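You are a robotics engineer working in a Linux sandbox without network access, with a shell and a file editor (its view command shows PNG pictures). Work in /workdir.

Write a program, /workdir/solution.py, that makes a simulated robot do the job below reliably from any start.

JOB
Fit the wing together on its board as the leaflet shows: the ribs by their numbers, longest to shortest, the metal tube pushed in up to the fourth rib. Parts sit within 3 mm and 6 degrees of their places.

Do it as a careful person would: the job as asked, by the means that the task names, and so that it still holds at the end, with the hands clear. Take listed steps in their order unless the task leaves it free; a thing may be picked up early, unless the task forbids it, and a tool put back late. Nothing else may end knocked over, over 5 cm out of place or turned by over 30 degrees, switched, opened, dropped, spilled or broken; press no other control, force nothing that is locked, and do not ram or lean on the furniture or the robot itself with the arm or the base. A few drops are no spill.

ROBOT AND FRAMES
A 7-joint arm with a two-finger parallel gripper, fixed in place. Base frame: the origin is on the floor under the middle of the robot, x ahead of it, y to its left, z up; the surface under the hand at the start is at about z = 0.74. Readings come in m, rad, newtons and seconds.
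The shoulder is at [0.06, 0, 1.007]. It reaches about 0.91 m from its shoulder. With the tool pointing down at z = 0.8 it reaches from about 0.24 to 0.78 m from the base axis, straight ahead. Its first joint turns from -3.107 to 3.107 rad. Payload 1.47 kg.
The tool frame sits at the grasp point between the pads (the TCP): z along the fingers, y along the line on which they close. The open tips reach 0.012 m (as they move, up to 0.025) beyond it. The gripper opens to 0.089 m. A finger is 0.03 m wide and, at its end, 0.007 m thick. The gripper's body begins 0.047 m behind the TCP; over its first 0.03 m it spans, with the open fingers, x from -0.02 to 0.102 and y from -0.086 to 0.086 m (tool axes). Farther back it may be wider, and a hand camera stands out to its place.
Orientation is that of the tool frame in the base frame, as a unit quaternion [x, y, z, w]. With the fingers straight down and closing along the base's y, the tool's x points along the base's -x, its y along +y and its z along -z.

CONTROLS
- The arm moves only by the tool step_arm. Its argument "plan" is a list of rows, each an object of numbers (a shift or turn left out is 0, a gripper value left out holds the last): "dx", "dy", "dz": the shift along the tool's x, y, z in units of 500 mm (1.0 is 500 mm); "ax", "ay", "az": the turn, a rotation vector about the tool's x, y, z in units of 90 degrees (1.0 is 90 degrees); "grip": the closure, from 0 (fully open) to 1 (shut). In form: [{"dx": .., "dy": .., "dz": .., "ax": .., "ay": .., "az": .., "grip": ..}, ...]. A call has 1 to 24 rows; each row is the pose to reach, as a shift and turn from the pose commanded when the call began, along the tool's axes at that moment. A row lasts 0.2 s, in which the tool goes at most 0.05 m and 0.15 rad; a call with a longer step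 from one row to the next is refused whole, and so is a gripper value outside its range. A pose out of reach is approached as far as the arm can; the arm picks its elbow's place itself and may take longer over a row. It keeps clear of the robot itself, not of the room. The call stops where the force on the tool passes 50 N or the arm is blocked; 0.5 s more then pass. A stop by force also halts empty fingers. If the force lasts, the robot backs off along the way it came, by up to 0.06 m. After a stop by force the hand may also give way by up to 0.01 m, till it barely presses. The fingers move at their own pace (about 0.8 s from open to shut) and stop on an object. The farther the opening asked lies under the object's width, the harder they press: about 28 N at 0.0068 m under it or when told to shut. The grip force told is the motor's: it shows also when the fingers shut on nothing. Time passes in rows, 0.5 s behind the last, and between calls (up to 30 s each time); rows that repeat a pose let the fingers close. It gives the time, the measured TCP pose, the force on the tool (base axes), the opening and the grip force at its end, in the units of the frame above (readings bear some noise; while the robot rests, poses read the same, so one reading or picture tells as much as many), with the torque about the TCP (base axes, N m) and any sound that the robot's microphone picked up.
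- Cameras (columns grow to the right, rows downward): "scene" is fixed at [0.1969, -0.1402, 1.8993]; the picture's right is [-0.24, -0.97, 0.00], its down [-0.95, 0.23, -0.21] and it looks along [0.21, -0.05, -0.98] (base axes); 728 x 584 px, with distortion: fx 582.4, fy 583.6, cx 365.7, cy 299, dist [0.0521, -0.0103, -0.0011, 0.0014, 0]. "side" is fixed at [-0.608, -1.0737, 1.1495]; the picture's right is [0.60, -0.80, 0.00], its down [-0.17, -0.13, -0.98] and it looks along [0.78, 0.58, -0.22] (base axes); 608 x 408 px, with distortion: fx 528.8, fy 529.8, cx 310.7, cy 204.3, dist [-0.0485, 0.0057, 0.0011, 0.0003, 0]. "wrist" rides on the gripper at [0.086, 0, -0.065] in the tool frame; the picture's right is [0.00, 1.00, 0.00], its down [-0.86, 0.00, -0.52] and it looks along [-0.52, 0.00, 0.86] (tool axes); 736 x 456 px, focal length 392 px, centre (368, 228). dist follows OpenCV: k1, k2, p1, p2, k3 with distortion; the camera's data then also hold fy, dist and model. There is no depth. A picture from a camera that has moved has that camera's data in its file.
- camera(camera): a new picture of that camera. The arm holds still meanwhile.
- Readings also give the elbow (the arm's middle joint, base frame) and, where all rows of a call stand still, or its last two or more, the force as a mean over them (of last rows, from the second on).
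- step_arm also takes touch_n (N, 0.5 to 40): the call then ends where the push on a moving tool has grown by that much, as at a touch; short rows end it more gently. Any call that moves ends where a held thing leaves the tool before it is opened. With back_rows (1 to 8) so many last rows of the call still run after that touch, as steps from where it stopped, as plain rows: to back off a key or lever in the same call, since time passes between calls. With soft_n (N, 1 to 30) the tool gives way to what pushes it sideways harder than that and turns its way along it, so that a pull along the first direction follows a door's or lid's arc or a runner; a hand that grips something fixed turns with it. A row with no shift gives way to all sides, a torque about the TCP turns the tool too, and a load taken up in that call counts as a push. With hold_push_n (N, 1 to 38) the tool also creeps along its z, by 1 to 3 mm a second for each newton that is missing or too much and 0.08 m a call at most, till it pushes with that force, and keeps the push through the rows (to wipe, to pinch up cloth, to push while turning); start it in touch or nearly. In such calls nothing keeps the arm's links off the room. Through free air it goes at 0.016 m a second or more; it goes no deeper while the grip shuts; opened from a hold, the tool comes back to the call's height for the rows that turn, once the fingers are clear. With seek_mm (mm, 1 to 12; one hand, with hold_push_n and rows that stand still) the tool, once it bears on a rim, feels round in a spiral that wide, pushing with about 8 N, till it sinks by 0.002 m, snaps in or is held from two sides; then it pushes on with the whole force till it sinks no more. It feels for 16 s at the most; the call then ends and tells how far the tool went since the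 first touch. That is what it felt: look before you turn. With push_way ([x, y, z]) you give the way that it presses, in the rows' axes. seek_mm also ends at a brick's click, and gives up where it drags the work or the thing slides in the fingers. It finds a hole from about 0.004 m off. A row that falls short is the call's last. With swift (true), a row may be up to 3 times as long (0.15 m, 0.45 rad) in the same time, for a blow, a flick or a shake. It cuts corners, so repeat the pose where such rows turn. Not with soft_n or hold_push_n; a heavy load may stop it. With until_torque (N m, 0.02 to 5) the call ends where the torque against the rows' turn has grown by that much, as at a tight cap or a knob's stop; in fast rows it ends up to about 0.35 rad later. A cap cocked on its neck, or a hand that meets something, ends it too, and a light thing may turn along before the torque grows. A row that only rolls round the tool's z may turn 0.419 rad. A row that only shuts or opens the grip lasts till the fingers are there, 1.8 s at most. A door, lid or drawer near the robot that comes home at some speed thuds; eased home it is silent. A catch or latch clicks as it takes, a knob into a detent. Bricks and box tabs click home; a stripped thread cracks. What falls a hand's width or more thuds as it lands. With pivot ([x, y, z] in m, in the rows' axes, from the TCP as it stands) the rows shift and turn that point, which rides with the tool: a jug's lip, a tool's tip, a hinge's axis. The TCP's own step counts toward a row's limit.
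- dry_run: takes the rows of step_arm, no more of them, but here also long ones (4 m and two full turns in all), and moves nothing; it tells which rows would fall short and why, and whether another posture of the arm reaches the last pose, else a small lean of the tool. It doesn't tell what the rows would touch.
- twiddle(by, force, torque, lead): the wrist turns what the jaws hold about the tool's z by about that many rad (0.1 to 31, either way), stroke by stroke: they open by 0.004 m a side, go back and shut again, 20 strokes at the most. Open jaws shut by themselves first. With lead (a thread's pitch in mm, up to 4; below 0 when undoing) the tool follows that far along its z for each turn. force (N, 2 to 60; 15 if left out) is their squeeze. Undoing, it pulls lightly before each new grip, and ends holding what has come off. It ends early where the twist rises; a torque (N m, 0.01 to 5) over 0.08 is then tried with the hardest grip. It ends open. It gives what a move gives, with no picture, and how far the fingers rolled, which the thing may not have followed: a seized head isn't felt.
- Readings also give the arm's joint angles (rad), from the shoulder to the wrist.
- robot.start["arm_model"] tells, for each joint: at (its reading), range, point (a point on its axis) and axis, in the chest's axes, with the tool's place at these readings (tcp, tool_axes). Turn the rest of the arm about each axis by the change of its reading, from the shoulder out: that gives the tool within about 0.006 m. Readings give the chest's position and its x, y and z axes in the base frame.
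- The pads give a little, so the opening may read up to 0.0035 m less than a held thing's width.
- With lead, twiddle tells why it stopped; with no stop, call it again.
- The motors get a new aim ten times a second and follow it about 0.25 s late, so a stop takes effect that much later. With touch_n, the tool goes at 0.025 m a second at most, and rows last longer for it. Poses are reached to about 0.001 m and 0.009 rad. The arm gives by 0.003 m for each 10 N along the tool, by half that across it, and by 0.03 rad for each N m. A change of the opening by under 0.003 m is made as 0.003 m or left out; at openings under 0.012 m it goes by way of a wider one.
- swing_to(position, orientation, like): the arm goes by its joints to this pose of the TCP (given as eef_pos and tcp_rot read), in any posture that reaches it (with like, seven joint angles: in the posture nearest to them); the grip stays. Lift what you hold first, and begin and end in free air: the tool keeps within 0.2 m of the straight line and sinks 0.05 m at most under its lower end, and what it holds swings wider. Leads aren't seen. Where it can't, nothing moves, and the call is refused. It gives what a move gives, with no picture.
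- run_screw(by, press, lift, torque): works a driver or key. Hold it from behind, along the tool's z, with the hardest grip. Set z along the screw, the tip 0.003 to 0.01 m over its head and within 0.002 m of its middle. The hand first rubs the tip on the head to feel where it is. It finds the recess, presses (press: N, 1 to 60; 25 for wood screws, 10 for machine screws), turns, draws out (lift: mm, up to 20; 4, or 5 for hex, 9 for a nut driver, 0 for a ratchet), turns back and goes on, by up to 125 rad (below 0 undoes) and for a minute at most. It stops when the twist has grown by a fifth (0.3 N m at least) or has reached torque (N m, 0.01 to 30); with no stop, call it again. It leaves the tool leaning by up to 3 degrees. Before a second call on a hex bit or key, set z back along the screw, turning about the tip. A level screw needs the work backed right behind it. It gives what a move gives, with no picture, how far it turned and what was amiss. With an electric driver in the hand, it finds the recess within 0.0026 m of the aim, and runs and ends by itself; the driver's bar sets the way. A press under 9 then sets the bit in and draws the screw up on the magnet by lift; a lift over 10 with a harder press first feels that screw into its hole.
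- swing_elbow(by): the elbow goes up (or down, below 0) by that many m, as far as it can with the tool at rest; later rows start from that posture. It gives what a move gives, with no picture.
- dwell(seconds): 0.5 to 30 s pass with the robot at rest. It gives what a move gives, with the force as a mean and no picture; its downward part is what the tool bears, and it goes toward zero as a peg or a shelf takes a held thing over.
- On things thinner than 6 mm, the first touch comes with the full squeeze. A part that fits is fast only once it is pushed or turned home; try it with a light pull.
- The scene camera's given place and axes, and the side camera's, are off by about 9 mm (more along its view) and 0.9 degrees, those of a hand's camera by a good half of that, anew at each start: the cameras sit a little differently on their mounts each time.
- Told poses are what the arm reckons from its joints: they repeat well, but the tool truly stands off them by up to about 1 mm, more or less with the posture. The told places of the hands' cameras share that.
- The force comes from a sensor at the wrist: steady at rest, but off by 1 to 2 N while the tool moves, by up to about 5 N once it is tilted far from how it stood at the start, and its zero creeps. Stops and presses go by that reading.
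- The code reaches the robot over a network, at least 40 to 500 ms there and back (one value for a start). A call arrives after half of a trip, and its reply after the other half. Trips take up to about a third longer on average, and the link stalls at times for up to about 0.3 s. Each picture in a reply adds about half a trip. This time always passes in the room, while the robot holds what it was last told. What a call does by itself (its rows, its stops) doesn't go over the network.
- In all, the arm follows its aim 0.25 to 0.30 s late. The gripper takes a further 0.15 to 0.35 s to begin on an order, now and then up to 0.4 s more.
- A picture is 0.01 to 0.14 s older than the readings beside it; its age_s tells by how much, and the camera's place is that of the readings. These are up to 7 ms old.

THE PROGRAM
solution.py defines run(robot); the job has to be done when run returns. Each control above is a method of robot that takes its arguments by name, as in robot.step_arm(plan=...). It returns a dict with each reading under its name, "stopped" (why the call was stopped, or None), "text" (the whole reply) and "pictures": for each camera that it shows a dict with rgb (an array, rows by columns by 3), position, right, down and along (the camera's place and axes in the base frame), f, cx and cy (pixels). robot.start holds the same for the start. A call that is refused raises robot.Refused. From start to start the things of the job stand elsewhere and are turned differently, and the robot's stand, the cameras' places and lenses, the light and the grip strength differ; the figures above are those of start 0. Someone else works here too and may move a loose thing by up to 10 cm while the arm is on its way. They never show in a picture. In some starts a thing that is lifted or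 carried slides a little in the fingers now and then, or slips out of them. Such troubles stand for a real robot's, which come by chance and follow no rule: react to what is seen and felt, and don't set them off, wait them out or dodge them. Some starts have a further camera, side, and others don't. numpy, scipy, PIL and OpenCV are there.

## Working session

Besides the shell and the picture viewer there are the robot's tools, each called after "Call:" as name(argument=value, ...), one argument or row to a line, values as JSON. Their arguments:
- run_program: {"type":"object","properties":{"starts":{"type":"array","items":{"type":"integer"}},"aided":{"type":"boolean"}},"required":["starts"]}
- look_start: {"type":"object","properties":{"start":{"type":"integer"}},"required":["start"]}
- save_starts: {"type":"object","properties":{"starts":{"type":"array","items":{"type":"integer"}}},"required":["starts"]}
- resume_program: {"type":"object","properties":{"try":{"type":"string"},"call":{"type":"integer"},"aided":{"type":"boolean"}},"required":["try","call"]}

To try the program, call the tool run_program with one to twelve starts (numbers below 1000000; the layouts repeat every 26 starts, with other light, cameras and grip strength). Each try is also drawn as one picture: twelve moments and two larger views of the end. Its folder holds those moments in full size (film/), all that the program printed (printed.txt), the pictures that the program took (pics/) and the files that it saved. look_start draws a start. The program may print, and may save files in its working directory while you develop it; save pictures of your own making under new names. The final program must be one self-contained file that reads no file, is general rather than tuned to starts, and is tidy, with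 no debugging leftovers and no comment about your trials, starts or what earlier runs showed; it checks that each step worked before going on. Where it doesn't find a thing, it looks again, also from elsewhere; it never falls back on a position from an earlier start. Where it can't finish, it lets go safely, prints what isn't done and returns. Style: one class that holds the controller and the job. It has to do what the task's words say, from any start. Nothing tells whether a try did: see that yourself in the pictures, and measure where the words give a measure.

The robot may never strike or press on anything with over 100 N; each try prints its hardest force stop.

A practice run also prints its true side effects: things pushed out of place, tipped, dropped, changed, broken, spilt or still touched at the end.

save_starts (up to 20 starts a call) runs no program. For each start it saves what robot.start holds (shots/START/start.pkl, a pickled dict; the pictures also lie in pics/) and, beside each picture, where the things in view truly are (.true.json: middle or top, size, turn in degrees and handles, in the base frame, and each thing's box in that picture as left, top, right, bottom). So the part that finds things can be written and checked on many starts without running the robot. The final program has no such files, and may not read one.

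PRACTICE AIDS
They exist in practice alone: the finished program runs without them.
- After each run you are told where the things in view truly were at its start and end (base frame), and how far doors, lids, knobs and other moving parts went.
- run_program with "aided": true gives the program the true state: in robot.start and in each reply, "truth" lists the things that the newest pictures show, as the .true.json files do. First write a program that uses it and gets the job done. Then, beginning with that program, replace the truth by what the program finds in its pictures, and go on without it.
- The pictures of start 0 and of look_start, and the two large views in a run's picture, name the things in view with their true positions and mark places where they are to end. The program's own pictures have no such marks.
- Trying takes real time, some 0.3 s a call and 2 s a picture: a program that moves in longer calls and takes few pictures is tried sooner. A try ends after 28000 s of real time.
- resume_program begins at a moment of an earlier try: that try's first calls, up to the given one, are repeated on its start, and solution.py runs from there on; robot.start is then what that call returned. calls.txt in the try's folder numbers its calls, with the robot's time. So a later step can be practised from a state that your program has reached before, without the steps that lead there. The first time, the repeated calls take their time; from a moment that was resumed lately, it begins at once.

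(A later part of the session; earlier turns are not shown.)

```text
   #pic 10 e[ 0.5  0.1  0.4  0.2 -0.1  1. ] j[0.243, 0.166, -0.168, 1.73, 0.045, 0.705, -0.028]
[46] TAG 11 main spar strain 0.09
   ~49.2 at [695.1 182.3 887. ] h-42 e[ 0.2 -0.2  0.8  0.  -0.7  2.3] F[0.0, -0.2, -0.2] M[0.02, 0.01, 0.01] o88.8 g0.0  
   #pic 11 e[ 0.4  0.   0.3  0.4 -0.6  1.8] j[0.333, 0.817, -0.147, 1.075, 0.195, 1.316, 0.911]
[50] TAG 12 rear spar strain 0.0
   ~52.3 at [704.5 174.5 891.4] h-42 e[ 0.2 -0.5 -0.7 -1.  -2.4 -0.3] F[0.1, -0.4, 0.2] M[0.06, 0.02, 0.0] o88.8 g0.1  
   #pic 12 e[ 0.2 -0.5 -0.6 -2.3 -4.2  0.7] j[0.401, 0.761, -0.199, 1.176, 0.105, 1.19, 0.955]
[53] TAG 13 leading edge strain 0.0
   ~59.3 at [696.9 179.7 900. ] h138 e[-0.5 -0.1 -0.2 -3.5 -3.7 -2. ] F[0.0, -0.2, -0.1] M[0.03, -0.01, 0.0] o88.8 g0.0  
   ~60.4 at [696.9 179.7 887. ] h138 e[-0.2 -0.4  0.2  0.7  1.1  0.4] F[-0.2, 0.0, 0.0] M[0.01, -0.03, 0.0] o88.8 g0.0  
   #pic 13 e[-0.2 -0.3 -0.3  0.5 -0.9 -0.1] j[0.103, 0.719, 0.298, 1.285, -0.312, 1.129, -1.955]
[62] TAG 14 trailing edge strain 0.03
   ~63.2 at [726.9 153.7 884. ] h138 e[-0.3  0.1  0.3  0.7  1.1  0.4] F[0.0, 0.0, -0.5] M[0.01, 0.0, 0.0] o88.8 g0.1  
   #pic 14 e[-0.1  0.2  0.3  0.4 -0.7 -0.4] j[0.086, 0.82, 0.284, 1.121, -0.316, 1.183, -2.019]
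[64] TAG 15 carbon spar strain 0.0
   ~66.3 at [672.9 200.7 884. ] h138 e[-0.3  0.1 -0.5 -0.1 -0.7  0.4] F[-0.3, 0.0, 0.5] M[0.01, -0.05, 0.0] o88.8 g0.2  
   #pic 15 e[-0.1  0.3  0.3  0.1 -0.6 -0.1] j[0.12, 0.661, 0.311, 1.391, -0.316, 1.087, -1.899]
[68] TAG 16 tube strain 0.0
   ~73.4 at [722.7 157.9 900. ] h-10 e[ 0.6 -0.5 -0.1 -0.3 -2.7  1.2] F[-0.8, 0.2, -0.3] M[-0.01, -0.09, -0.01] o88.8 g0.1  
   ~76.2 at [733.5 148.6 815.1] h-42 e[ 0.6 -0.8 -0.9  6.4 -3.2  2.5] F[-0.8, 0.2, -0.4] M[-0.04, -0.08, 0.02] o88.8 g0.0  
   #pic 16 e[ 0.5 -0.8 -0.9  4.4 -2.9  1.7] j[1.332, 1.531, -1.29, 1.635, 0.599, 0.464, 1.127]
[77] TAG 17 rack strain 0.0
   ~83.6 at [185.7 591.5 883.8] h62 e[-0.   0.6 -0.2 -0.5  0.1  0.4] F[0.2, -0.4, -0.2] M[0.06, 0.05, 0.04] o88.8 g0.0  
   #pic 17 e[-0.   0.6 -0.2  0.8 -1.5  0.4] j[1.909, 0.344, -0.541, 2.142, -0.035, 0.188, 0.391]
[85] TAG 18 tip strain 0.0
   ~87.8 at [ 22.1 723.  859.9] h93 e[ 1.7  0.7 -0.6 -4.2 -3.3 -0.1] F[0.4, -0.4, 0.2] M[0.02, 0.07, 0.05] o88.8 g0.1  
   #pic 18 e[ 1.2  0.6 -0.4 -2.8 -2.2 -0.4] j[1.679, 0.679, -0.063, 1.616, 0.091, 0.307, -0.061]
end

start 5: the program ran to its end; ended at 92 s after 56 calls; force stops 0; side effects: none; picture: runs/010_start5/film.png
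truly, at the start (base frame, m): main spar middle [0.686, 0.154, 0.759], turned 48.0 degrees; rear spar middle [0.759, 0.173, 0.758], turned 48.0 degrees; leading edge middle [0.756, 0.09, 0.759], turned 48.0 degrees; trailing edge middle [0.786, 0.063, 0.756], turned 48.0 degrees; carbon spar middle [0.732, 0.111, 0.756], turned 48.0 degrees; joiner tube middle [0.816, 0.036, 0.756], turned 48.0 degrees; plywood rib middle [0.224, 0.66, 0.757], turned -63.0 degrees; plywood rib middle [0.259, 0.59, 0.757], turned -63.0 degrees; plywood rib middle [0.2, 0.707, 0.756], turned -63.0 degrees; plywood rib middle [0.282, 0.544, 0.756], turned -63.0 degrees; plywood rib middle [0.235, 0.637, 0.756], turned -63.0 degrees; plywood rib middle [0.212, 0.683, 0.755], turned -63.0 degrees; plywood rib middle [0.27, 0.567, 0.755], turned -63.0 degrees; plywood rib middle [0.247, 0.614, 0.754], turned -63.0 degrees; wing tip block middle [0.199, 0.39, 0.748], turned -136.0 degrees; rib rack middle [0.241, 0.625, 0.745], turned -63.0 degrees
truly, at the end (base frame, m): main spar middle [0.686, 0.154, 0.759], turned 48.0 degrees; rear spar middle [0.759, 0.173, 0.758], turned 48.0 degrees; leading edge middle [0.756, 0.09, 0.759], turned 48.0 degrees; trailing edge middle [0.786, 0.063, 0.756], turned 48.0 degrees; carbon spar middle [0.732, 0.111, 0.756], turned 48.0 degrees; joiner tube middle [0.816, 0.036, 0.756], turned 48.0 degrees; plywood rib middle [0.224, 0.66, 0.757], turned -63.0 degrees; plywood rib middle [0.259, 0.59, 0.757], turned -63.0 degrees; plywood rib middle [0.2, 0.707, 0.756], turned -63.0 degrees; plywood rib middle [0.282, 0.544, 0.756], turned -63.0 degrees; plywood rib middle [0.235, 0.637, 0.756], turned -63.0 degrees; plywood rib middle [0.212,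 0.683, 0.755], turned -63.0 degrees; plywood rib middle [0.27, 0.567, 0.755], turned -63.0 degrees; plywood rib middle [0.247, 0.614, 0.754], turned -63.0 degrees; wing tip block middle [0.199, 0.39, 0.748], turned -136.0 degrees; rib rack middle [0.241, 0.625, 0.745], turned -63.0 degrees
8, -0.023]
[44] TAG 10 wide strain 0.0
   ~47.0 at [ 769.6   57.  1080.1] h5 e[-0.5 -0.2  0.1  6.9  2.6 -1. ] F[-0.2, 0.2, 0.4] M[0.02, 0.0, -0.05] o88.7 g0.1  
   #pic 10 e[-0.5 -0.6 -0.3  4.9  3.9 -1.1] j[0.255, 0.426, -0.229, 1.381, 0.143, 0.801, -0.082]
[48] TAG 11 main spar strain 0.0
   ~52.1 at [705.5 136.5 892.4] h-42 e[ 0.2  0.5 -0.1  1.2  3.1 -2.8] F[-0.2, 0.5, 0.0] M[-0.08, -0.03, 0.01] o88.7 g0.1  
   #pic 11 e[ 0.2  0.5  0.   2.7  2.3 -1.5] j[0.429, 0.726, -0.316, 1.26, 0.182, 1.154, 0.853]
[53] TAG 12 rear spar strain 0.23
   ~59.1 at [724.9 203.7 900. ] h138 e[-0.4 -0.4 -0.4 -1.5  1.8 -5.8] F[0.0, -0.3, 0.2] M[0.07, 0.0, 0.01] o88.7 g0.1  
   ~60.1 at [724.9 203.7 886. ] h138 e[ 0.2 -0.3 -0.  -1.3  1.9 -2.1] F[-0.1, 0.2, -0.5] M[-0.01, -0.01, 0.0] o88.7 g0.0  
   #pic 12 e[ 0.2 -0.2 -0.3 -2.9  1.5 -2.4] j[0.201, 0.876, 0.23, 1.009, -0.278, 1.234, -1.979]
[61] TAG 13 leading edge strain 0.0
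   ~63.8 at [721.9 120.7 887. ] h138 e[ 0.1  0.6 -0.3 -0.1 -0.7  0.4] F[0.1, -0.1, -0.1] M[0.03, 0.02, 0.01] o88.7 g0.0  
   #pic 13 e[ 0.8  0.9 -0.4 -0.  -1.5  0.7] j[0.082, 0.75, 0.195, 1.218, -0.239, 1.136, -2.091]
[65] TAG 14 trailing edge strain 0.2
   ~66.5 at [751.9  93.7 884. ] h138 e[ 0.6  0.8 -0.2  2.5  0.4  0.3] F[-0.4, 0.2, -0.3] M[-0.03, -0.05, -0.01] o88.7 g0.0  
   #pic 14 e[ 0.7  0.9 -0.2  0.  -1.5  0.4] j[0.061, 0.874, 0.187, 1.012, -0.239, 1.21, -2.154]
[68] TAG 15 carbon spar strain 0.0
   ~70.2 at [697.9 141.7 884. ] h138 e[-1.1 -0.2  0.2 -0.1 -0.7  0.4] F[-0.1, 0.2, -0.3] M[-0.03, -0.02, 0.0] o88.7 g0.0  
   #pic 15 e[-0.9 -0.1  0.1  0.1 -1.2  0.7] j[0.094, 0.675, 0.211, 1.354, -0.246, 1.08, -2.04]
[71] TAG 16 tube strain 0.0
   ~77.2 at [746.9  98.1 900. ] h-10 e[0.  0.2 0.5 0.1 3.5 1.6] F[-0.3, 0.9, 0.6] M[0.0, 0.05, -0.14] o88.7 g0.1  
   ~79.4 at [757.5  88.6 815.1] h-42 e[-0.2 -0.3  0.6  2.8  1.6 -0.9] F[-0.8, 0.8, -0.2] M[-0.01, -0.04, 0.0] o88.7 g0.1  
   #pic 16 e[ 0.3 -0.2  0.4  3.6  1.7  0.6] j[1.222, 1.564, -1.292, 1.628, 0.747, 0.38, 0.962]
[81] TAG 17 rack strain 0.0
   ~86.3 at [205.4 607.1 883.8] h27 e[-0.1  0.5 -0.8 -0.4  0.8  3.8] F[0.5, 0.3, 0.6] M[-0.04, 0.11, -0.05] o88.7 g0.0  
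   #pic 17 e[-0.3  0.7 -0.3  1.3  1.2  3.3] j[2.108, 0.55, -0.757, 1.876, -0.168, 0.546, 1.148]
[88] TAG 18 tip strain 0.0
   ~91.0 at [193.5 374.6 865.4] h70 e[ 0.6 -0.5 -0.1 -0.9  6.5  2.6] F[0.6, -0.2, 0.1] M[0.03, 0.08, 0.0] o88.7 g0.0  
   #pic 18 e[ 0.5 -0.5 -0.1 -0.9  5.2  2.7] j[2.058, -0.368, -0.935, 2.723, -0.75, 0.374, 0.546]
end

start 8: the program ran to its end; ended at 76 s after 54 calls; force stops 0; side effects: none; picture: runs/010_start8/film.png
truly, at the start (base frame, m): main spar middle [0.604, 0.241, 0.755], turned -132.0 degrees; rear spar middle [0.725, -0.025, 0.746], turned 50.0 degrees; leading edge middle [0.658, 0.128, 0.759], turned 44.0 degrees; trailing edge middle [0.686, 0.1, 0.756], turned 44.0 degrees; carbon spar middle [0.636, 0.151, 0.756], turned 44.0 degrees; joiner tube middle [0.715, 0.071, 0.756], turned 44.0 degrees; plywood rib middle [0.108, 0.712, 0.757], turned -70.0 degrees; plywood rib middle [0.135, 0.639, 0.757], turned -70.0 degrees; plywood rib middle [0.09, 0.761, 0.756], turned -70.0 degrees; plywood rib middle [0.153, 0.59, 0.756], turned -70.0 degrees; plywood rib middle [0.117, 0.688, 0.756], turned -70.0 degrees; plywood rib middle [0.099, 0.737, 0.755], turned -70.0 degrees; plywood rib middle [0.144, 0.615, 0.755], turned -70.0 degrees; plywood rib middle [0.126, 0.663, 0.754], turned -70.0 degrees; wing tip block middle [0.014, 0.537, 0.748], turned -169.0 degrees; rib rack middle [0.121, 0.676, 0.745], turned -70.0 degrees
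truly, at the end (base frame, m): main spar middle [0.604, 0.241, 0.755], turned -132.0 degrees; rear spar middle [0.725, -0.025, 0.746], turned 50.0 degrees; leading edge middle [0.658, 0.128, 0.759], turned 44.0 degrees; trailing edge middle [0.686, 0.1, 0.756], turned 44.0 degrees; carbon spar middle [0.636, 0.151, 0.756], turned 44.0 degrees; joiner tube middle [0.715, 0.071, 0.756], turned 44.0 degrees; plywood rib middle [0.108, 0.712, 0.757], turned -70.0 degrees; plywood rib middle [0.135, 0.639, 0.757], turned -70.0 degrees; plywood rib middle [0.09, 0.761, 0.756], turned -70.0 degrees; plywood rib middle [0.153, 0.59, 0.756], turned -70.0 degrees; plywood rib middle [0.117, 0.688, 0.756], turned -70.0 degrees; plywood rib middle [0.099, 0.737, 0.755], turned -70.0 degrees; plywood rib middle [0.144, 0.615, 0.755], turned -70.0 degrees; plywood rib middle [0.126, 0.663, 0.754], turned -70.0 degrees; wing tip block middle [0.014, 0.537, 0.748], turned -169.0 degrees; rib rack middle [0.121, 0.676, 0.745], turned -70.0 degrees
_s': 0.026}
[35] TAG 9 wide strain 0.0
   ~38.5 at [ 352.5  347.7 1079.6] h50 e[-0.3 -0.2 -0.   3.1  1.7  1.6] F[-0.3, 0.6, -0.5] M[-0.03, -0.08, -0.05] o88.8 g0.0  
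   #pic 9 e[-0.3 -0.  -0.   2.8  0.7  0.3] j[0.476, -0.506, 0.342, 2.375, 0.295, 0.717, -0.218]
[40] TAG 10 wide strain 0.0
   ~42.6 at [ 628.3   56.2 1079.6] h6 e[-0.4 -0.1 -0.1 -0.2  2.4 -1.2] F[-0.7, 0.4, 0.1] M[-0.04, -0.1, -0.04] o88.8 g0.1  
   #pic 10 e[-0.5  0.   0.1 -1.2  3.1 -3.4] j[0.014, -0.075, 0.082, 2.018, 0.009, 0.653, -0.007]
[44] TAG 11 main spar strain 0.0
   ~46.8 at [638.1 210.3 883. ] h-42 e[-0.2 -0.6 -0.2 -0.2 -0.7 -2.1] F[0.0, -0.1, 0.1] M[0.01, -0.01, 0.01] o88.8 g0.2  
   #pic 11 e[-0.2 -0.2  0.  -1.5  0.2 -2.6] j[0.197, 0.616, 0.166, 1.426, -0.009, 1.155, 1.07]
[48] TAG 12 rear spar strain 0.08
   ~50.6 at [745.1 -41.8 879.4] h-40 e[-0.5  0.2  0.4 -0.5  1.3  0.4] F[-0.1, -0.1, -0.3] M[0.01, -0.02, 0.01] o88.8 g0.1  
   #pic 12 e[-0.5 -0.   0.1  0.7  2.8 -1.2] j[-0.096, 0.829, 0.079, 1.091, -0.096, 1.183, 0.688]
[52] TAG 13 leading edge strain 0.0
   ~54.4 at [689.8  95.  887. ] h-46 e[ 0.7  0.7  0.1 -0.2  2.2 -0.2] F[0.1, 0.0, -0.1] M[0.01, 0.01, 0.0] o88.8 g0.1  
   #pic 13 e[ 0.6  0.6  0.  -0.3  2.5 -0.4] j[0.04, 0.705, 0.122, 1.26, 0.0, 1.237, 0.939]
[56] TAG 14 trailing edge strain 0.0
   ~57.0 at [704.2  81.2 889.4] h-46 e[ 0.2  0.5 -0.3  0.3  2.   0.9] F[0.1, 0.0, 0.3] M[-0.01, 0.0, 0.0] o88.8 g0.0  
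   #pic 14 e[ 0.1  0.4 -0.3  0.3  2.6  0.5] j[0.087, 0.663, 0.073, 1.339, -0.096, 1.114, 0.99]
[58] TAG 15 carbon spar strain 0.0
   ~59.6 at [667.8 118.  884. ] h-46 e[ 0.5  0.3 -0.4  3.3  5.2  1.5] F[-0.1, 0.0, -0.1] M[0.0, -0.03, 0.0] o88.8 g0.0  
   #pic 15 e[0.6 0.5 0.1 1.8 4.3 0.3] j[0.072, 0.628, 0.126, 1.398, 0.009, 1.169, 0.976]
[61] TAG 16 tube strain 0.0
   ~63.2 at [720.   65.8 854.2] h-46 e[ 0.3 -0.3 -0.3 -2.  -3.5  0.8] F[0.0, -0.1, 0.0] M[0.01, -0.01, 0.0] o88.8 g0.0  
   #pic 16 e[ 0.4 -0.3 -0.3 -2.1 -2.3  0.8] j[0.073, 0.761, 0.056, 1.274, -0.087, 1.082, 0.958]
[64] TAG 17 rack strain 0.0
   ~69.8 at [ 83.9 661.9 883.8] h20 e[-0.3  0.2  0.1  1.2 -0.2 -1. ] F[-0.4, 0.5, 0.1] M[-0.06, -0.06, -0.05] o88.8 g0.0  
   #pic 17 e[ 0.2  0.4 -0.2  1.7 -0.4 -2.3] j[1.325, 0.716, 0.517, 1.431, -0.972, 1.159, 1.822]
[71] TAG 18 tip strain 0.0
   ~74.5 at [ 17.4 497.1 859.9] h95 e[ 0.2  0.2 -0.2  0.7  1.6 -3.9] F[0.4, 0.7, -0.7] M[-0.03, 0.03, 0.05] o88.8 g0.1  
   #pic 18 e[ 0.4  0.2 -0.1  0.4 -0.5 -3.3] j[0.981, 0.103, 0.567, 2.529, -0.627, -0.017, 0.499]
end

start 13: the program ran to its end; ended at 91 s after 57 calls; force stops 0; side effects: none; picture: runs/010_start13/film.png
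truly, at the start (base frame, m): main spar middle [0.727, 0.171, 0.759], turned 34.0 degrees; rear spar middle [0.744, 0.144, 0.758], turned 34.0 degrees; leading edge middle [0.778, 0.091, 0.759], turned 34.0 degrees; trailing edge middle [0.8, 0.058, 0.756], turned 34.0 degrees; carbon spar middle [0.761, 0.118, 0.756], turned 34.0 degrees; joiner tube middle [0.823, 0.024, 0.756], turned 34.0 degrees; plywood rib middle [0.253, 0.657, 0.757], turned -37.0 degrees; plywood rib middle [0.315, 0.611, 0.757], turned -37.0 degrees; plywood rib middle [0.211, 0.688, 0.756], turned -37.0 degrees; plywood rib middle [0.357, 0.58, 0.756], turned -37.0 degrees; plywood rib middle [0.274, 0.642, 0.756], turned -37.0 degrees; plywood rib middle [0.232, 0.673, 0.755], turned -37.0 degrees; plywood rib middle [0.336, 0.595, 0.755], turned -37.0 degrees; plywood rib middle [0.295, 0.626, 0.754], turned -37.0 degrees; wing tip block middle [0.159, 0.555, 0.748], turned 37.0 degrees; building board middle [0.442, 0.301, 0.753], turned -45.0 degrees
truly, at the end (base frame, m): main spar middle [0.727, 0.171, 0.759], turned 34.0 degrees; rear spar middle [0.744, 0.144, 0.758], turned 34.0 degrees; leading edge middle [0.778, 0.091, 0.759], turned 34.0 degrees; trailing edge middle [0.8, 0.058, 0.756], turned 34.0 degrees; carbon spar middle [0.761, 0.118, 0.756], turned 34.0 degrees; joiner tube middle [0.823, 0.024, 0.756], turned 34.0 degrees; plywood rib middle [0.253, 0.657, 0.757], turned -37.0 degrees; plywood rib middle [0.315, 0.611, 0.757], turned -37.0 degrees; plywood rib middle [0.211, 0.688, 0.756], turned -37.0 degrees; plywood rib middle [0.357, 0.58, 0.756], turned -37.0 degrees; plywood rib middle [0.274, 0.642, 0.756], turned -37.0 degrees; plywood rib middle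 [0.232, 0.673, 0.755], turned -37.0 degrees; plywood rib middle [0.336, 0.595, 0.755], turned -37.0 degrees; plywood rib middle [0.295, 0.626, 0.754], turned -37.0 degrees; wing tip block middle [0.159, 0.555, 0.748], turned 37.0 degrees; rib rack middle [0.284, 0.634, 0.745], turned -37.0 degrees
07, -0.03] o88.7 g0.0  
   #pic 10 e[-0.1  0.1  0.  -0.9 -0.8 -2.6] j[-0.389, 0.312, 0.499, 1.574, -0.225, 0.752, 0.131]
[43] TAG 11 main spar strain 0.02
   ~47.8 at [701.4 209.  887. ] h124 e[ 0.5  0.2  0.1 -1.5  3.4  0.1] F[0.1, 0.2, -0.1] M[-0.02, 0.01, 0.0] o88.7 g0.1  
   #pic 11 e[-0.2 -0.1 -0.2 -0.5  1.2  2.6] j[-0.047, 0.899, 0.703, 1.114, -0.653, 1.307, -1.539]
[49] TAG 12 rear spar strain 0.09
   ~50.2 at [718.4 182.  886. ] h124 e[-1.  -0.2 -0.4 -2.3  1.6  2.9] F[0.1, 0.1, 0.1] M[-0.02, 0.01, 0.0] o88.7 g0.0  
   #pic 12 e[-0.2 -0.4 -0.1 -0.9  1.4  2.6] j[-0.063, 0.929, 0.684, 1.052, -0.649, 1.319, -1.599]
[51] TAG 13 leading edge strain 0.6
   ~53.0 at [752.4 129.  887. ] h124 e[-0.3 -0.1  0.  -2.3  1.6  2.9] F[-0.1, 0.2, -0.2] M[-0.04, -0.02, 0.01] o88.7 g0.2  
   #pic 13 e[-0.   0.  -0.3 -0.8  1.3  2.9] j[-0.063, 1.025, 0.646, 0.845, -0.646, 1.386, -1.735]
[54] TAG 14 trailing edge strain 0.0
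   ~59.8 at [746.4 137.5 900. ] h-24 e[ 0.7  0.1 -0.3  1.2  1.7  1.7] F[0.2, 0.3, 0.0] M[-0.04, 0.02, -0.04] o88.7 g0.0  
   ~61.8 at [745.1 139.3 850.1] h-56 e[ 0.5  0.1 -0.3  0.2  0.1  1.7] F[-0.2, 0.3, 0.0] M[-0.04, -0.01, -0.01] o88.7 g0.1  
   #pic 14 e[ 0.2  0.2 -0.3 -0.9 -0.1  0. ] j[0.927, 1.044, -0.737, 1.354, -0.569, 0.878, 1.874]
[63] TAG 15 carbon spar strain 0.26
   ~68.5 at [737.5 152.4 900. ] h85 e[-0.1 -0.4  0.4  1.6  2.3  1.2] F[0.3, -0.1, 0.1] M[0.0, 0.05, 0.0] o88.7 g0.2  
   ~70.6 at [735.4 156.  884. ] h124 e[ 0.   0.1 -0.6 -3.5 -0.2 -1.5] F[-0.1, 0.0, 0.0] M[0.01, -0.01, 0.0] o88.7 g0.1  
   #pic 15 e[ 0.2  0.1  0.2 -1.8 -0.2 -1. ] j[-0.063, 0.967, 0.651, 0.972, -0.639, 1.335, -1.667]
[72] TAG 16 tube strain 0.0
   ~77.3 at [771.2 101.2 900. ] h-24 e[ 0.5  0.1 -0.4  2.6 -0.5 -2.4] F[0.3, 0.0, -0.2] M[-0.01, 0.01, -0.01] o88.7 g0.0  
   ~80.1 at [779.   89.2 815.1] h-56 e[-0.2  0.5 -0.4 -1.2  0.5  4. ] F[0.1, 0.2, -0.6] M[-0.08, -0.04, -0.03] o88.7 g0.0  
   #pic 16 e[-0.1  0.4 -0.5 -2.2  0.4  2.9] j[0.819, 1.162, -0.766, 1.276, -0.517, 0.775, 1.845]
[81] TAG 17 rack strain 0.0
   ~86.7 at [260.  602.  883.8] h53 e[ 0.2  0.   0.2  0.8 -1.5  2.6] F[0.4, 0.0, 0.6] M[-0.04, 0.09, 0.02] o88.7 g0.0  
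   #pic 17 e[ 0.2  0.   0.2  0.1 -3.6  2.2] j[1.41, 0.389, -0.164, 1.99, -0.429, 0.279, 0.735]
[88] TAG 18 tip strain 0.0
   ~89.8 at [152.  515.6 859.9] h80 e[-0.2 -0.4 -0.6 -0.9 -2.6 -0.5] F[0.7, -0.2, 0.9] M[-0.03, 0.1, 0.06] o88.7 g0.1  
   #pic 18 e[-0.3 -0.9 -0.2 -1.5 -3.9 -0.6] j[1.262, 0.141, 0.103, 2.475, -0.194, -0.014, 0.159]
end

start 20: the program ran to its end; ended at 83 s after 54 calls; force stops 0; side effects: none; picture: runs/010_start20/film.png
truly, at the start (base frame, m): main spar middle [0.496, 0.46, 0.747], turned 137.0 degrees; rear spar middle [0.827, 0.07, 0.746], turned 40.0 degrees; leading edge middle [0.624, 0.136, 0.759], turned 42.0 degrees; trailing edge middle [0.651, 0.106, 0.756], turned 42.0 degrees; carbon spar middle [0.603, 0.16, 0.756], turned 42.0 degrees; joiner tube middle [0.678, 0.076, 0.756], turned 42.0 degrees; plywood rib middle [0.109, 0.693, 0.757], turned -34.0 degrees; plywood rib middle [0.174, 0.65, 0.757], turned -34.0 degrees; plywood rib middle [0.066, 0.721, 0.756], turned -34.0 degrees; plywood rib middle [0.217, 0.621, 0.756], turned -34.0 degrees; plywood rib middle [0.131, 0.678, 0.756], turned -34.0 degrees; plywood rib middle [0.088, 0.707, 0.755], turned -34.0 degrees; plywood rib middle [0.196, 0.635, 0.755], turned -34.0 degrees; plywood rib middle [0.153, 0.664, 0.754], turned -34.0 degrees; wing tip block middle [0.068, 0.53, 0.748], turned -160.0 degrees; rib rack middle [0.142, 0.671, 0.745], turned -34.0 degrees
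truly, at the end (base frame, m): main spar middle [0.496, 0.46, 0.747], turned 137.0 degrees; rear spar middle [0.827, 0.07, 0.746], turned 40.0 degrees; leading edge middle [0.624, 0.136, 0.759], turned 42.0 degrees; trailing edge middle [0.651, 0.106, 0.756], turned 42.0 degrees; carbon spar middle [0.603, 0.16, 0.756], turned 42.0 degrees; joiner tube middle [0.678, 0.076, 0.756], turned 42.0 degrees; plywood rib middle [0.109, 0.693, 0.757], turned -34.0 degrees; plywood rib middle [0.174, 0.65, 0.757], turned -34.0 degrees; plywood rib middle [0.066, 0.721, 0.756], turned -34.0 degrees; plywood rib middle [0.217, 0.621, 0.756], turned -34.0 degrees; plywood rib middle [0.131, 0.678, 0.756], turned -34.0 degrees; plywood rib middle [0.088, 0.707, 0.755], turned -34.0 degrees; plywood rib middle [0.196, 0.635, 0.755], turned -34.0 degrees; plywood rib middle [0.153, 0.664, 0.754], turned -34.0 degrees; wing tip block middle [0.068, 0.53, 0.748], turned -160.0 degrees; rib rack middle [0.142, 0.671, 0.745], turned -34.0 degrees
s': 0.026}
[38] TAG 9 wide strain 0.0
   ~41.0 at [ 387.6  383.3 1080.3] h49 e[-0.2  0.6  0.3 -3.6 -0.7 -3.4] F[0.0, -0.5, -0.2] M[0.08, -0.03, 0.04] o88.8 g0.0  
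   #pic 9 e[-0.1  0.1  0.2 -2.6 -1.3 -2.6] j[0.833, -0.298, 0.028, 2.234, 0.009, 0.663, -0.009]
[42] TAG 10 wide strain 0.0
   ~45.5 at [ 663.9   89.6 1080.3] h8 e[ 0.   0.5 -0.4  5.7 -2.6 -2.7] F[-0.1, -1.0, 0.3] M[0.16, -0.03, 0.08] o88.8 g0.1  
   #pic 10 e[-0.3 -0.  -0.5  4.4 -2.9 -2. ] j[0.445, 0.061, -0.307, 1.861, 0.038, 0.682, -0.03]
[47] TAG 11 main spar strain 0.0
   ~50.4 at [500.1 464.4 882.8] h47 e[-0.2 -0.4 -0.2 -1.  -1.6 -0.9] F[0.1, -0.3, -0.2] M[0.05, 0.0, 0.01] o88.8 g0.1  
   #pic 11 e[-0.2  0.1 -0.2 -0.  -2.2  0.7] j[0.833, 0.511, -0.026, 1.653, 0.019, 0.78, -0.021]
[52] TAG 12 rear spar strain 0.0
   ~56.5 at [763.9 145.2 840.1] h-50 e[ 0.4 -0.6 -0.5 -0.8  2.6 -1.7] F[-0.1, -0.6, 0.8] M[0.2, 0.0, 0.08] o88.8 g0.1  
   #pic 12 e[-0.2  0.  -0.1 -3.  -0.8 -1.4] j[1.052, 1.22, -1.004, 1.377, -0.209, 0.682, 1.648]
[58] TAG 13 leading edge strain 0.0
   ~61.5 at [654.7 101.9 887. ] h-48 e[ 0.6  0.  -0.7  1.7  5.2  3.5] F[-0.1, -0.2, 0.0] M[0.01, 0.0, -0.01] o88.8 g0.0  
   #pic 13 e[-0.1 -0.1 -0.2  0.8  2.1  3.9] j[0.504, 0.616, -0.487, 1.475, 0.379, 1.192, 0.773]
[63] TAG 14 trailing edge strain 0.0
   ~64.7 at [681.7  71.9 884. ] h-48 e[ 0.3  0.3 -0.1  0.9 -1.2 -0.1] F[0.1, 0.1, 0.1] M[-0.02, 0.03, 0.0] o88.8 g0.0  
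   #pic 14 e[ 0.3  0.3 -0.3 -0.6 -1.4  0.6] j[0.407, 0.71, -0.471, 1.328, 0.398, 1.253, 0.723]
[66] TAG 15 carbon spar strain 0.0
   ~67.8 at [633.7 125.9 884. ] h-48 e[-0.2  0.2 -0.7 -0.1  1.4 -0.1] F[0.2, 0.1, 0.0] M[-0.01, 0.03, 0.0] o88.8 g0.0  
   #pic 15 e[ 0.   0.3 -0.6 -0.5 -1.2  0. ] j[0.557, 0.555, -0.469, 1.574, 0.356, 1.147, 0.817]
[69] TAG 16 tube strain 0.0
   ~71.3 at [692.6  59.8 852. ] h-48 e[ 0.3  0.3  0.6 -1.8 -2.2 -2.6] F[-0.2, -0.1, -0.6] M[0.01, -0.01, 0.0] o88.8 g0.0  
   #pic 16 e[ 0.2  0.3 -0.2 -0.6 -1.4  0.2] j[0.38, 0.785, -0.473, 1.302, 0.431, 1.216, 0.688]
[72] TAG 17 rack strain 0.0
   ~78.1 at [119.4 637.9 883.8] h56 e[-0.3 -0.4 -0.5  1.7  1.8  0.4] F[0.1, -0.7, 0.0] M[0.09, -0.01, 0.04] o88.8 g0.0  
   #pic 17 e[-0.5  0.2  0.1  0.5  1.5  2.5] j[1.531, 0.417, -0.021, 1.906, -0.672, 0.424, 1.1]
[79] TAG 18 tip strain 0.0
   ~81.8 at [ 67.4 490.  859.9] h89 e[ 0.   0.2 -0.7  0.5  1.3  2.7] F[0.5, 0.9, -0.3] M[-0.12, 0.05, 0.03] o88.8 g0.1  
   #pic 18 e[-0.1  0.  -0.1 -0.6  1.7  5.8] j[1.37, 0.051, 0.155, 2.599, -0.152, -0.052, 0.127]
end

start 21: the program ran to its end; ended at 90 s after 54 calls; force stops 0; side effects: none; picture: runs/010_start21/film.png
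truly, at the start (base frame, m): main spar middle [0.633, 0.126, 0.759], turned 40.0 degrees; rear spar middle [0.654, 0.102, 0.758], turned 40.0 degrees; leading edge middle [0.832, -0.061, 0.747], turned -115.0 degrees; trailing edge middle [0.719, 0.022, 0.756], turned 40.0 degrees; carbon spar middle [0.673, 0.077, 0.756], turned 40.0 degrees; joiner tube middle [0.745, -0.009, 0.756], turned 40.0 degrees; plywood rib middle [0.185, 0.653, 0.757], turned -49.0 degrees; plywood rib middle [0.235, 0.594, 0.757], turned -49.0 degrees; plywood rib middle [0.151, 0.692, 0.756], turned -49.0 degrees; plywood rib middle [0.269, 0.554, 0.756], turned -49.0 degrees; plywood rib middle [0.201, 0.633, 0.756], turned -49.0 degrees; plywood rib middle [0.168, 0.673, 0.755], turned -49.0 degrees; plywood rib middle [0.252, 0.574, 0.755], turned -49.0 degrees; plywood rib middle [0.218, 0.613, 0.754], turned -49.0 degrees; wing tip block middle [0.155, 0.438, 0.748], turned 158.0 degrees; rib rack middle [0.21, 0.623, 0.745], turned -49.0 degrees
truly, at the end (base frame, m): main spar middle [0.633, 0.126, 0.759], turned 40.0 degrees; rear spar middle [0.654, 0.102, 0.758], turned 40.0 degrees; leading edge middle [0.832, -0.061, 0.747], turned -115.0 degrees; trailing edge middle [0.719, 0.022, 0.756], turned 40.0 degrees; carbon spar middle [0.673, 0.077, 0.756], turned 40.0 degrees; joiner tube middle [0.745, -0.009, 0.756], turned 40.0 degrees; plywood rib middle [0.185, 0.653, 0.757], turned -49.0 degrees; plywood rib middle [0.235, 0.594, 0.757], turned -49.0 degrees; plywood rib middle [0.151, 0.692, 0.756], turned -49.0 degrees; plywood rib middle [0.269, 0.554, 0.756], turned -49.0 degrees; plywood rib middle [0.201, 0.633, 0.756], turned -49.0 degrees; plywood rib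 middle [0.168, 0.673, 0.755], turned -49.0 degrees; plywood rib middle [0.252, 0.574, 0.755], turned -49.0 degrees; plywood rib middle [0.218, 0.613, 0.754], turned -49.0 degrees; wing tip block middle [0.155, 0.438, 0.748], turned 158.0 degrees; rib rack middle [0.21, 0.623, 0.745], turned -49.0 degrees

[41] TAG 9 wide strain 0.0
   ~44.4 at [ 453.1  317.5 1079.9] h39 e[ 0.2  0.5  0.3  0.6 -1.   4.5] F[-0.1, -1.3, 0.7] M[0.12, 0.01, 0.06] o88.8 g0.0  
   #pic 9 e[ 0.1  0.   0.3  0.4 -1.   5. ] j[-0.002, -0.363, 0.611, 2.222, 0.361, 0.7, -0.257]
[46] TAG 10 wide strain 0.0
   ~49.7 at [ 733.9   22.9 1079.9] h2 e[-0.2  0.2  0.3  3.1  3.9 -0.5] F[0.2, -0.6, 1.1] M[0.07, 0.1, 0.03] o88.8 g0.1  
   #pic 10 e[-0.4 -0.3  0.2  1.9  2.6 -0.7] j[-0.279, 0.293, 0.365, 1.581, -0.155, 0.742, 0.091]
[51] TAG 11 main spar strain 0.0
   ~54.8 at [662.5  90.9 887. ] h-50 e[-0.  -0.5  0.6 -0.6 -1.2  4.5] F[0.0, -0.2, -0.1] M[0.02, -0.01, 0.0] o88.8 g0.2  
   #pic 11 e[-0.  -0.4  0.4 -0.4 -0.9  3.7] j[-0.089, 0.606, 0.283, 1.449, -0.08, 1.161, 1.058]
[56] TAG 12 rear spar strain 0.0
   ~58.1 at [683.5  66.9 886. ] h-50 e[ 0.2 -0.5  0.4 -0.6 -1.2  4.5] F[0.3, -0.3, 0.1] M[0.03, 0.02, -0.01] o88.8 g0.1  
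   #pic 12 e[-0.2 -0.2  0.7 -0.4 -1.   4. ] j[-0.103, 0.675, 0.264, 1.335, -0.086, 1.206, 1.016]
[60] TAG 13 leading edge strain 0.0
   ~63.7 at [743.1 -19.5 841.1] h-25 e[-0.  -0.2 -0.4 -2.6 -0.9  2.2] F[0.1, -0.6, 1.6] M[0.14, 0.19, 0.06] o88.8 g0.1  
   #pic 13 e[-0.7 -0.3  0.2 -5.1 -1.8  3.5] j[0.29, 0.634, -0.311, 1.784, -2.115, 0.36, 2.557]
[65] TAG 14 trailing edge strain 0.02
   ~69.0 at [735.8   1.9 889.4] h-50 e[-0.2 -0.1 -0.4 -0.5  1.  -0.9] F[0.2, -0.4, 0.3] M[0.03, 0.02, -0.02] o88.8 g0.1  
   #pic 14 e[-0.7 -0.1  0.4 -1.2  0.8  0.5] j[-0.091, 0.789, 0.178, 1.138, -0.178, 1.197, 0.967]
[70] TAG 15 carbon spar strain 0.0
   ~72.4 at [702.5  41.9 884. ] h-50 e[-0.  -0.2  0.3 -0.8 -1.2  0. ] F[0.0, -0.4, -0.1] M[0.05, -0.01, -0.02] o88.8 g0.0  
   #pic 15 e[-0.  -0.1  0.4 -0.4 -1.3  1.7] j[-0.106, 0.75, 0.229, 1.21, -0.077, 1.257, 0.965]
[74] TAG 16 tube strain 0.1
   ~76.1 at [749.7 -14.6 854.2] h-50 e[-0.3 -0.3 -0.1  3.1 -0.7  1. ] F[0.3, 0.2, 0.5] M[-0.03, 0.03, -0.01] o88.8 g0.0  
   #pic 16 e[-0.6 -0.2  0.   1.6 -1.6  2.8] j[-0.094, 0.881, 0.15, 1.075, -0.166, 1.162, 0.937]
[77] TAG 17 rack strain 0.0
   ~83.9 at [179.6 597.  883.8] h41 e[ 0.8  0.7 -0.5 -0.6 -1.  -3.6] F[0.1, -1.5, 0.9] M[0.13, 0.06, 0.08] o88.8 g0.2  
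   #pic 17 e[ 0.7  0.5 -0.5 -1.1 -2.6 -1.2] j[0.827, 0.442, 0.691, 1.939, -1.086, 0.703, 1.508]
[85] TAG 18 tip strain 0.11
   ~88.0 at [146.5 398.9 859.9] h78 e[ 0.   1.  -1.1 -0.1  3.1 -1.7] F[-0.3, -1.6, 0.5] M[0.16, -0.03, 0.01] o88.8 g0.1  
   #pic 18 e[ 0.4  1.1 -0.3 -0.3  2.9  1.3] j[1.365, -0.197, 0.03, 2.878, 0.162, -0.087, -0.126]
end

start 22: the program ran to its end; ended at 80 s after 55 calls; force stops 0; side effects: none; picture: runs/010_start22/film.png
truly, at the start (base frame, m): main spar middle [0.676, 0.201, 0.747], turned 47.0 degrees; rear spar middle [0.679, 0.087, 0.758], turned 46.0 degrees; leading edge middle [0.723, 0.043, 0.759], turned 46.0 degrees; trailing edge middle [0.752, 0.015, 0.756], turned 46.0 degrees; carbon spar middle [0.7, 0.065, 0.756], turned 46.0 degrees; joiner tube middle [0.781, -0.014, 0.756], turned 46.0 degrees; plywood rib middle [0.179, 0.606, 0.757], turned -45.0 degrees; plywood rib middle [0.234, 0.551, 0.757], turned -45.0 degrees; plywood rib middle [0.142, 0.643, 0.756], turned -45.0 degrees; plywood rib middle [0.271, 0.515, 0.756], turned -45.0 degrees; plywood rib middle [0.197, 0.588, 0.756], turned -45.0 degrees; plywood rib middle [0.16, 0.625, 0.755], turned -45.0 degrees; plywood rib middle [0.252, 0.533, 0.755], turned -45.0 degrees; plywood rib middle [0.215, 0.57, 0.754], turned -45.0 degrees; wing tip block middle [0.117, 0.44, 0.748], turned -110.0 degrees; building board middle [0.407, 0.265, 0.753], turned -45.0 degrees
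truly, at the end (base frame, m): main spar middle [0.676, 0.201, 0.747], turned 47.0 degrees; rear spar middle [0.679, 0.087, 0.758], turned 46.0 degrees; leading edge middle [0.723, 0.043, 0.759], turned 46.0 degrees; trailing edge middle [0.752, 0.015, 0.756], turned 46.0 degrees; carbon spar middle [0.7, 0.065, 0.756], turned 46.0 degrees; joiner tube middle [0.781, -0.014, 0.756], turned 46.0 degrees; plywood rib middle [0.179, 0.606, 0.757], turned -45.0 degrees; plywood rib middle [0.234, 0.551, 0.757], turned -45.0 degrees; plywood rib middle [0.142, 0.643, 0.756], turned -45.0 degrees; plywood rib middle [0.271, 0.515, 0.756], turned -45.0 degrees; plywood rib middle [0.197, 0.588, 0.756], turned -45.0 degrees; plywood rib middle [0.16, 0.625, 0.755], turned -45.0 degrees; plywood rib middle [0.252, 0.533, 0.755], turned -45.0 degrees; plywood rib middle [0.215, 0.57, 0.754], turned -45.0 degrees; wing tip block middle [0.117, 0.44, 0.748], turned -110.0 degrees; rib rack middle [0.206, 0.579, 0.745], turned -45.0 degrees
.1, 0.6, 0.9] M[-0.12, 0.04, -0.05] o88.8 g0.0  
   #pic 9 e[ 0.4 -0.1 -0.3 -1.9 -2.6 -0.3] j[0.019, -0.56, 0.552, 2.36, 0.48, 0.766, -0.354]
[38] TAG 10 wide strain 0.0
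   ~42.5 at [ 698.5  -10.1 1078.7] h-1 e[ 0.  -1.1 -0.9 -1.3 -0.  -1.7] F[0.0, 0.3, 0.1] M[-0.04, 0.0, -0.02] o88.8 g0.1  
   #pic 10 e[-0.2 -0.7 -0.7 -1.  -1.3 -1.5] j[-0.386, 0.164, 0.4, 1.747, -0.105, 0.702, 0.068]
[44] TAG 11 main spar strain 0.0
   ~47.2 at [695.2 183.1 880.4] h-43 e[ 0.3  0.1 -0.3 -0.5 -2.5 -3.2] F[0.0, 0.1, -0.1] M[-0.01, 0.0, 0.0] o88.8 g0.1  
   #pic 11 e[ 0.3  0.1 -0.4 -1.5 -3.8 -3.2] j[0.068, 0.757, 0.349, 1.243, -0.304, 1.166, 1.19]
[48] TAG 12 rear spar strain 0.05
   ~51.0 at [712.   55.2 886. ] h-44 e[-0.4 -0.7 -0.4 -1.2  1.2 -2.8] F[0.0, 0.2, 0.1] M[-0.02, 0.0, 0.01] o88.8 g0.0  
   #pic 12 e[-0.4 -0.5 -0.4 -2.2 -0.8 -3. ] j[-0.136, 0.82, 0.339, 1.101, -0.175, 1.319, 0.922]
[52] TAG 13 leading edge strain 0.09
   ~53.7 at [741.8  24.8 892.4] h-44 e[-0.7 -0.4 -0.1 -0.1 -2.5 -3.6] F[0.1, 0.2, 0.1] M[-0.03, 0.01, 0.01] o88.8 g0.1  
   #pic 13 e[-0.9 -0.4 -0.1 -0.2 -4.3 -2.9] j[-0.112, 0.827, 0.283, 1.077, -0.255, 1.236, 0.925]
[55] TAG 14 trailing edge strain 0.0
   ~60.6 at [719.   46.8 900. ] h136 e[ 1.   0.6 -0.5  0.8  0.4 -0.3] F[-0.2, 0.0, -0.1] M[-0.01, -0.03, 0.0] o88.8 g0.1  
   ~61.5 at [719.   46.8 884. ] h136 e[ 0.5  0.2 -0.8  0.8  0.5  1.6] F[-0.1, -0.1, 0.4] M[0.02, -0.03, 0.0] o88.8 g0.0  
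   #pic 14 e[ 0.4  0.6 -0.5  1.4  0.2  1.3] j[-0.407, 0.841, 0.794, 1.29, -0.695, 1.211, -1.939]
[63] TAG 15 carbon spar strain 0.0
   ~64.4 at [667.   96.8 884. ] h136 e[0.7 0.  0.3 0.8 0.5 1.6] F[-0.2, 0.0, 0.1] M[0.0, -0.05, 0.01] o88.8 g0.1  
   #pic 15 e[0.5 0.2 0.3 1.3 0.5 1.9] j[-0.469, 0.71, 0.878, 1.557, -0.688, 1.129, -1.796]
[66] TAG 16 tube strain 0.2
   ~68.0 at [765.3   1.2 852. ] h136 e[ 0.9  0.2 -0.5  2.  -2.1  1.5] F[-0.3, 0.0, 0.1] M[-0.01, -0.06, 0.01] o88.8 g0.0  
   #pic 16 e[ 0.9  0.2 -0.5  1.6 -0.3  1.1] j[-0.333, 1.037, 0.728, 0.99, -0.726, 1.262, -2.066]
[69] TAG 17 rack strain 0.0
   ~74.8 at [177.9 550.6 883.8] h45 e[ 0.  -1.  -0.3  0.7  0.7 -0.5] F[0.2, 0.9, 0.9] M[-0.18, 0.06, -0.05] o88.8 g0.0  
   #pic 17 e[ 0.1 -0.8 -0.2  0.6 -1.  -0.8] j[0.764, 0.272, 0.674, 2.15, -1.045, 0.541, 1.456]
[76] TAG 18 tip strain 0.0
   ~78.3 at [114.9 423.8 865.4] h83 e[ 0.9 -0.2 -0.2 -1.8  2.   1.7] F[0.3, 0.6, 0.4] M[-0.12, 0.04, 0.01] o88.8 g0.1  
   #pic 18 e[ 0.5 -0.1  0.3 -0.3  0.9  2.4] j[0.892, -0.171, 0.592, 2.66, 0.278, 0.281, -0.199]
end

start 24: the program ran to its end; ended at 82 s after 54 calls; force stops 0; side effects: none; picture: runs/010_start24/film.png
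truly, at the start (base frame, m): main spar middle [0.388, -0.294, 0.758], turned 16.0 degrees; rear spar middle [0.427, -0.335, 0.758], turned 9.0 degrees; leading edge middle [0.436, -0.397, 0.759], turned 9.0 degrees; trailing edge middle [0.442, -0.437, 0.756], turned 9.0 degrees; carbon spar middle [0.431, -0.366, 0.756], turned 9.0 degrees; joiner tube middle [0.449, -0.477, 0.756], turned 9.0 degrees; plywood rib middle [0.435, 0.424, 0.757], turned -76.0 degrees; plywood rib middle [0.454, 0.349, 0.757], turned -76.0 degrees; plywood rib middle [0.422, 0.475, 0.756], turned -76.0 degrees; plywood rib middle [0.467, 0.298, 0.756], turned -76.0 degrees; plywood rib middle [0.441, 0.399, 0.756], turned -76.0 degrees; plywood rib middle [0.428, 0.45, 0.755], turned -76.0 degrees; plywood rib middle [0.46, 0.324, 0.755], turned -76.0 degrees; plywood rib middle [0.447, 0.374, 0.754], turned -76.0 degrees; wing tip block middle [0.285, 0.369, 0.748], turned -140.0 degrees; building board middle [0.425, 0.0, 0.753], turned -90.0 degrees
truly, at the end (base frame, m): main spar middle [0.388, -0.294, 0.758], turned 16.0 degrees; rear spar middle [0.427, -0.335, 0.758], turned 9.0 degrees; leading edge middle [0.436, -0.397, 0.759], turned 9.0 degrees; trailing edge middle [0.442, -0.437, 0.756], turned 9.0 degrees; carbon spar middle [0.431, -0.366, 0.756], turned 9.0 degrees; joiner tube middle [0.449, -0.477, 0.756], turned 9.0 degrees; plywood rib middle [0.435, 0.424, 0.757], turned -76.0 degrees; plywood rib middle [0.454, 0.349, 0.757], turned -76.0 degrees; plywood rib middle [0.422, 0.475, 0.756], turned -76.0 degrees; plywood rib middle [0.467, 0.298, 0.756], turned -76.0 degrees; plywood rib middle [0.441, 0.399, 0.756], turned -76.0 degrees; plywood rib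 middle [0.428, 0.45, 0.755], turned -76.0 degrees; plywood rib middle [0.46, 0.324, 0.755], turned -76.0 degrees; plywood rib middle [0.447, 0.374, 0.754], turned -76.0 degrees; wing tip block middle [0.285, 0.369, 0.748], turned -140.0 degrees; rib rack middle [0.444, 0.387, 0.745], turned -76.0 degrees
G 9 wide strain 0.0
   ~41.8 at [ 445.1   -0.  1079.7] h-0 e[ 0.1 -0.7 -0.2 -2.5  3.8  1.4] F[-0.3, 0.5, -0.4] M[-0.07, -0.05, 0.0] o88.8 g0.1  
   #pic 9 e[ 0.1 -0.6 -0.2 -2.3  2.9  1.1] j[-0.323, -0.768, 0.26, 2.546, 0.304, 0.813, -0.23]
[43] TAG 10 wide strain 0.0
   ~46.4 at [ 437.7 -400.8 1079.7] h-47 e[-0.   0.1 -0.3  1.  -1.5  4.7] F[-0.1, 0.1, 0.1] M[-0.02, 0.0, 0.04] o88.8 g0.0  
   #pic 10 e[-0.4 -0.7 -0.6  2.1 -1.   2. ] j[-0.799, -0.143, -0.014, 2.086, -0.003, 0.656, 0.005]
[48] TAG 11 main spar strain 0.0
   ~50.9 at [ 400.6 -338.1  886. ] h-74 e[-0.9 -0.4  0.1  0.9  1.6 -0.6] F[0.1, 0.1, -0.2] M[0.01, 0.01, 0.0] o88.8 g0.1  
   #pic 11 e[-0.8 -0.3 -0.1  2.   1.9 -0.5] j[-0.799, 0.185, 0.0, 2.04, 0.056, 1.002, 0.459]
[52] TAG 12 rear spar strain 0.0
   ~54.0 at [ 434.2 -380.3  886. ] h-81 e[-0.3 -0.5  0.2 -2.  -0.9 -0.1] F[0.2, -0.3, -0.1] M[0.06, 0.03, 0.01] o88.8 g0.0  
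   #pic 12 e[-0.5 -0.4 -0.1 -0.3  0.  -1.6] j[-0.792, 0.351, -0.023, 1.81, 0.072, 1.065, 0.56]
[55] TAG 13 leading edge strain 0.0
   ~57.2 at [ 443.2 -442.3  887. ] h-81 e[-0.1 -0.5 -0.4 -0.8  0.6 -1.6] F[0.0, 0.3, 0.1] M[-0.04, -0.02, 0.0] o88.8 g0.0  
   #pic 13 e[-0.6 -0.3 -0.4 -0.2  0.3 -1.8] j[-0.876, 0.524, 0.002, 1.543, 0.054, 1.161, 0.515]
[58] TAG 14 trailing edge strain 0.0
   ~60.1 at [ 449.2 -482.3  884. ] h-81 e[-0.7  0.8  0.3 -2.  -0.9 -0.1] F[0.2, 0.0, -0.7] M[-0.01, 0.02, -0.01] o88.8 g0.1  
   #pic 14 e[-0.9  0.4 -0.  -0.1  0.1 -1.8] j[-0.899, 0.656, -0.012, 1.34, 0.058, 1.234, 0.482]
[61] TAG 15 carbon spar strain 0.0
   ~64.1 at [ 438.2 -411.3  884. ] h-81 e[ 0.3  0.1 -0.4 -0.8  0.6 -1.6] F[0.3, 0.1, -0.2] M[0.0, 0.04, 0.0] o88.8 g0.0  
   #pic 15 e[ 0.3  0.2 -0.4  0.  -0.  -2.3] j[-0.84, 0.436, -0.01, 1.688, 0.063, 1.103, 0.534]
[65] TAG 16 tube strain 0.0
   ~68.2 at [ 452.4 -498.6  852. ] h-81 e[-0.4 -0.1 -0.8 -0.8  0.6 -1.6] F[0.0, 0.3, -0.4] M[-0.02, 0.0, 0.0] o88.8 g0.0  
   #pic 16 e[-0.3 -0.1 -0.7 -0.1 -0.2 -1.9] j[-0.894, 0.752, -0.04, 1.272, 0.079, 1.206, 0.457]
[69] TAG 17 rack strain 0.0
   ~75.3 at [405.4 376.9 883.8] h14 e[ 0.1 -0.  -0.6 -0.4 -2.4  5. ] F[-0.1, 0.1, -0.4] M[-0.03, -0.03, 0.0] o88.8 g0.0  
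   #pic 17 e[ 0.1  0.6 -0.5 -1.1 -1.8  4.9] j[-0.876, -0.281, 1.759, 2.421, -0.267, 0.251, 0.956]
[76] TAG 18 tip strain 0.0
   ~80.2 at [276.5 355.1 865.4] h59 e[ 1.  -0.1  0.4 -2.   1.9  2. ] F[0.0, 0.2, -0.3] M[0.0, 0.0, 0.0] o88.8 g0.1  
   #pic 18 e[ 0.9 -0.   0.5 -2.8  0.6  2.1] j[0.482, -0.213, 0.595, 2.693, 0.335, 0.288, -0.237]
end

start 32: the program ran to its end; ended at 82 s after 54 calls; force stops 0; side effects: none; picture: runs/010_start32/film.png
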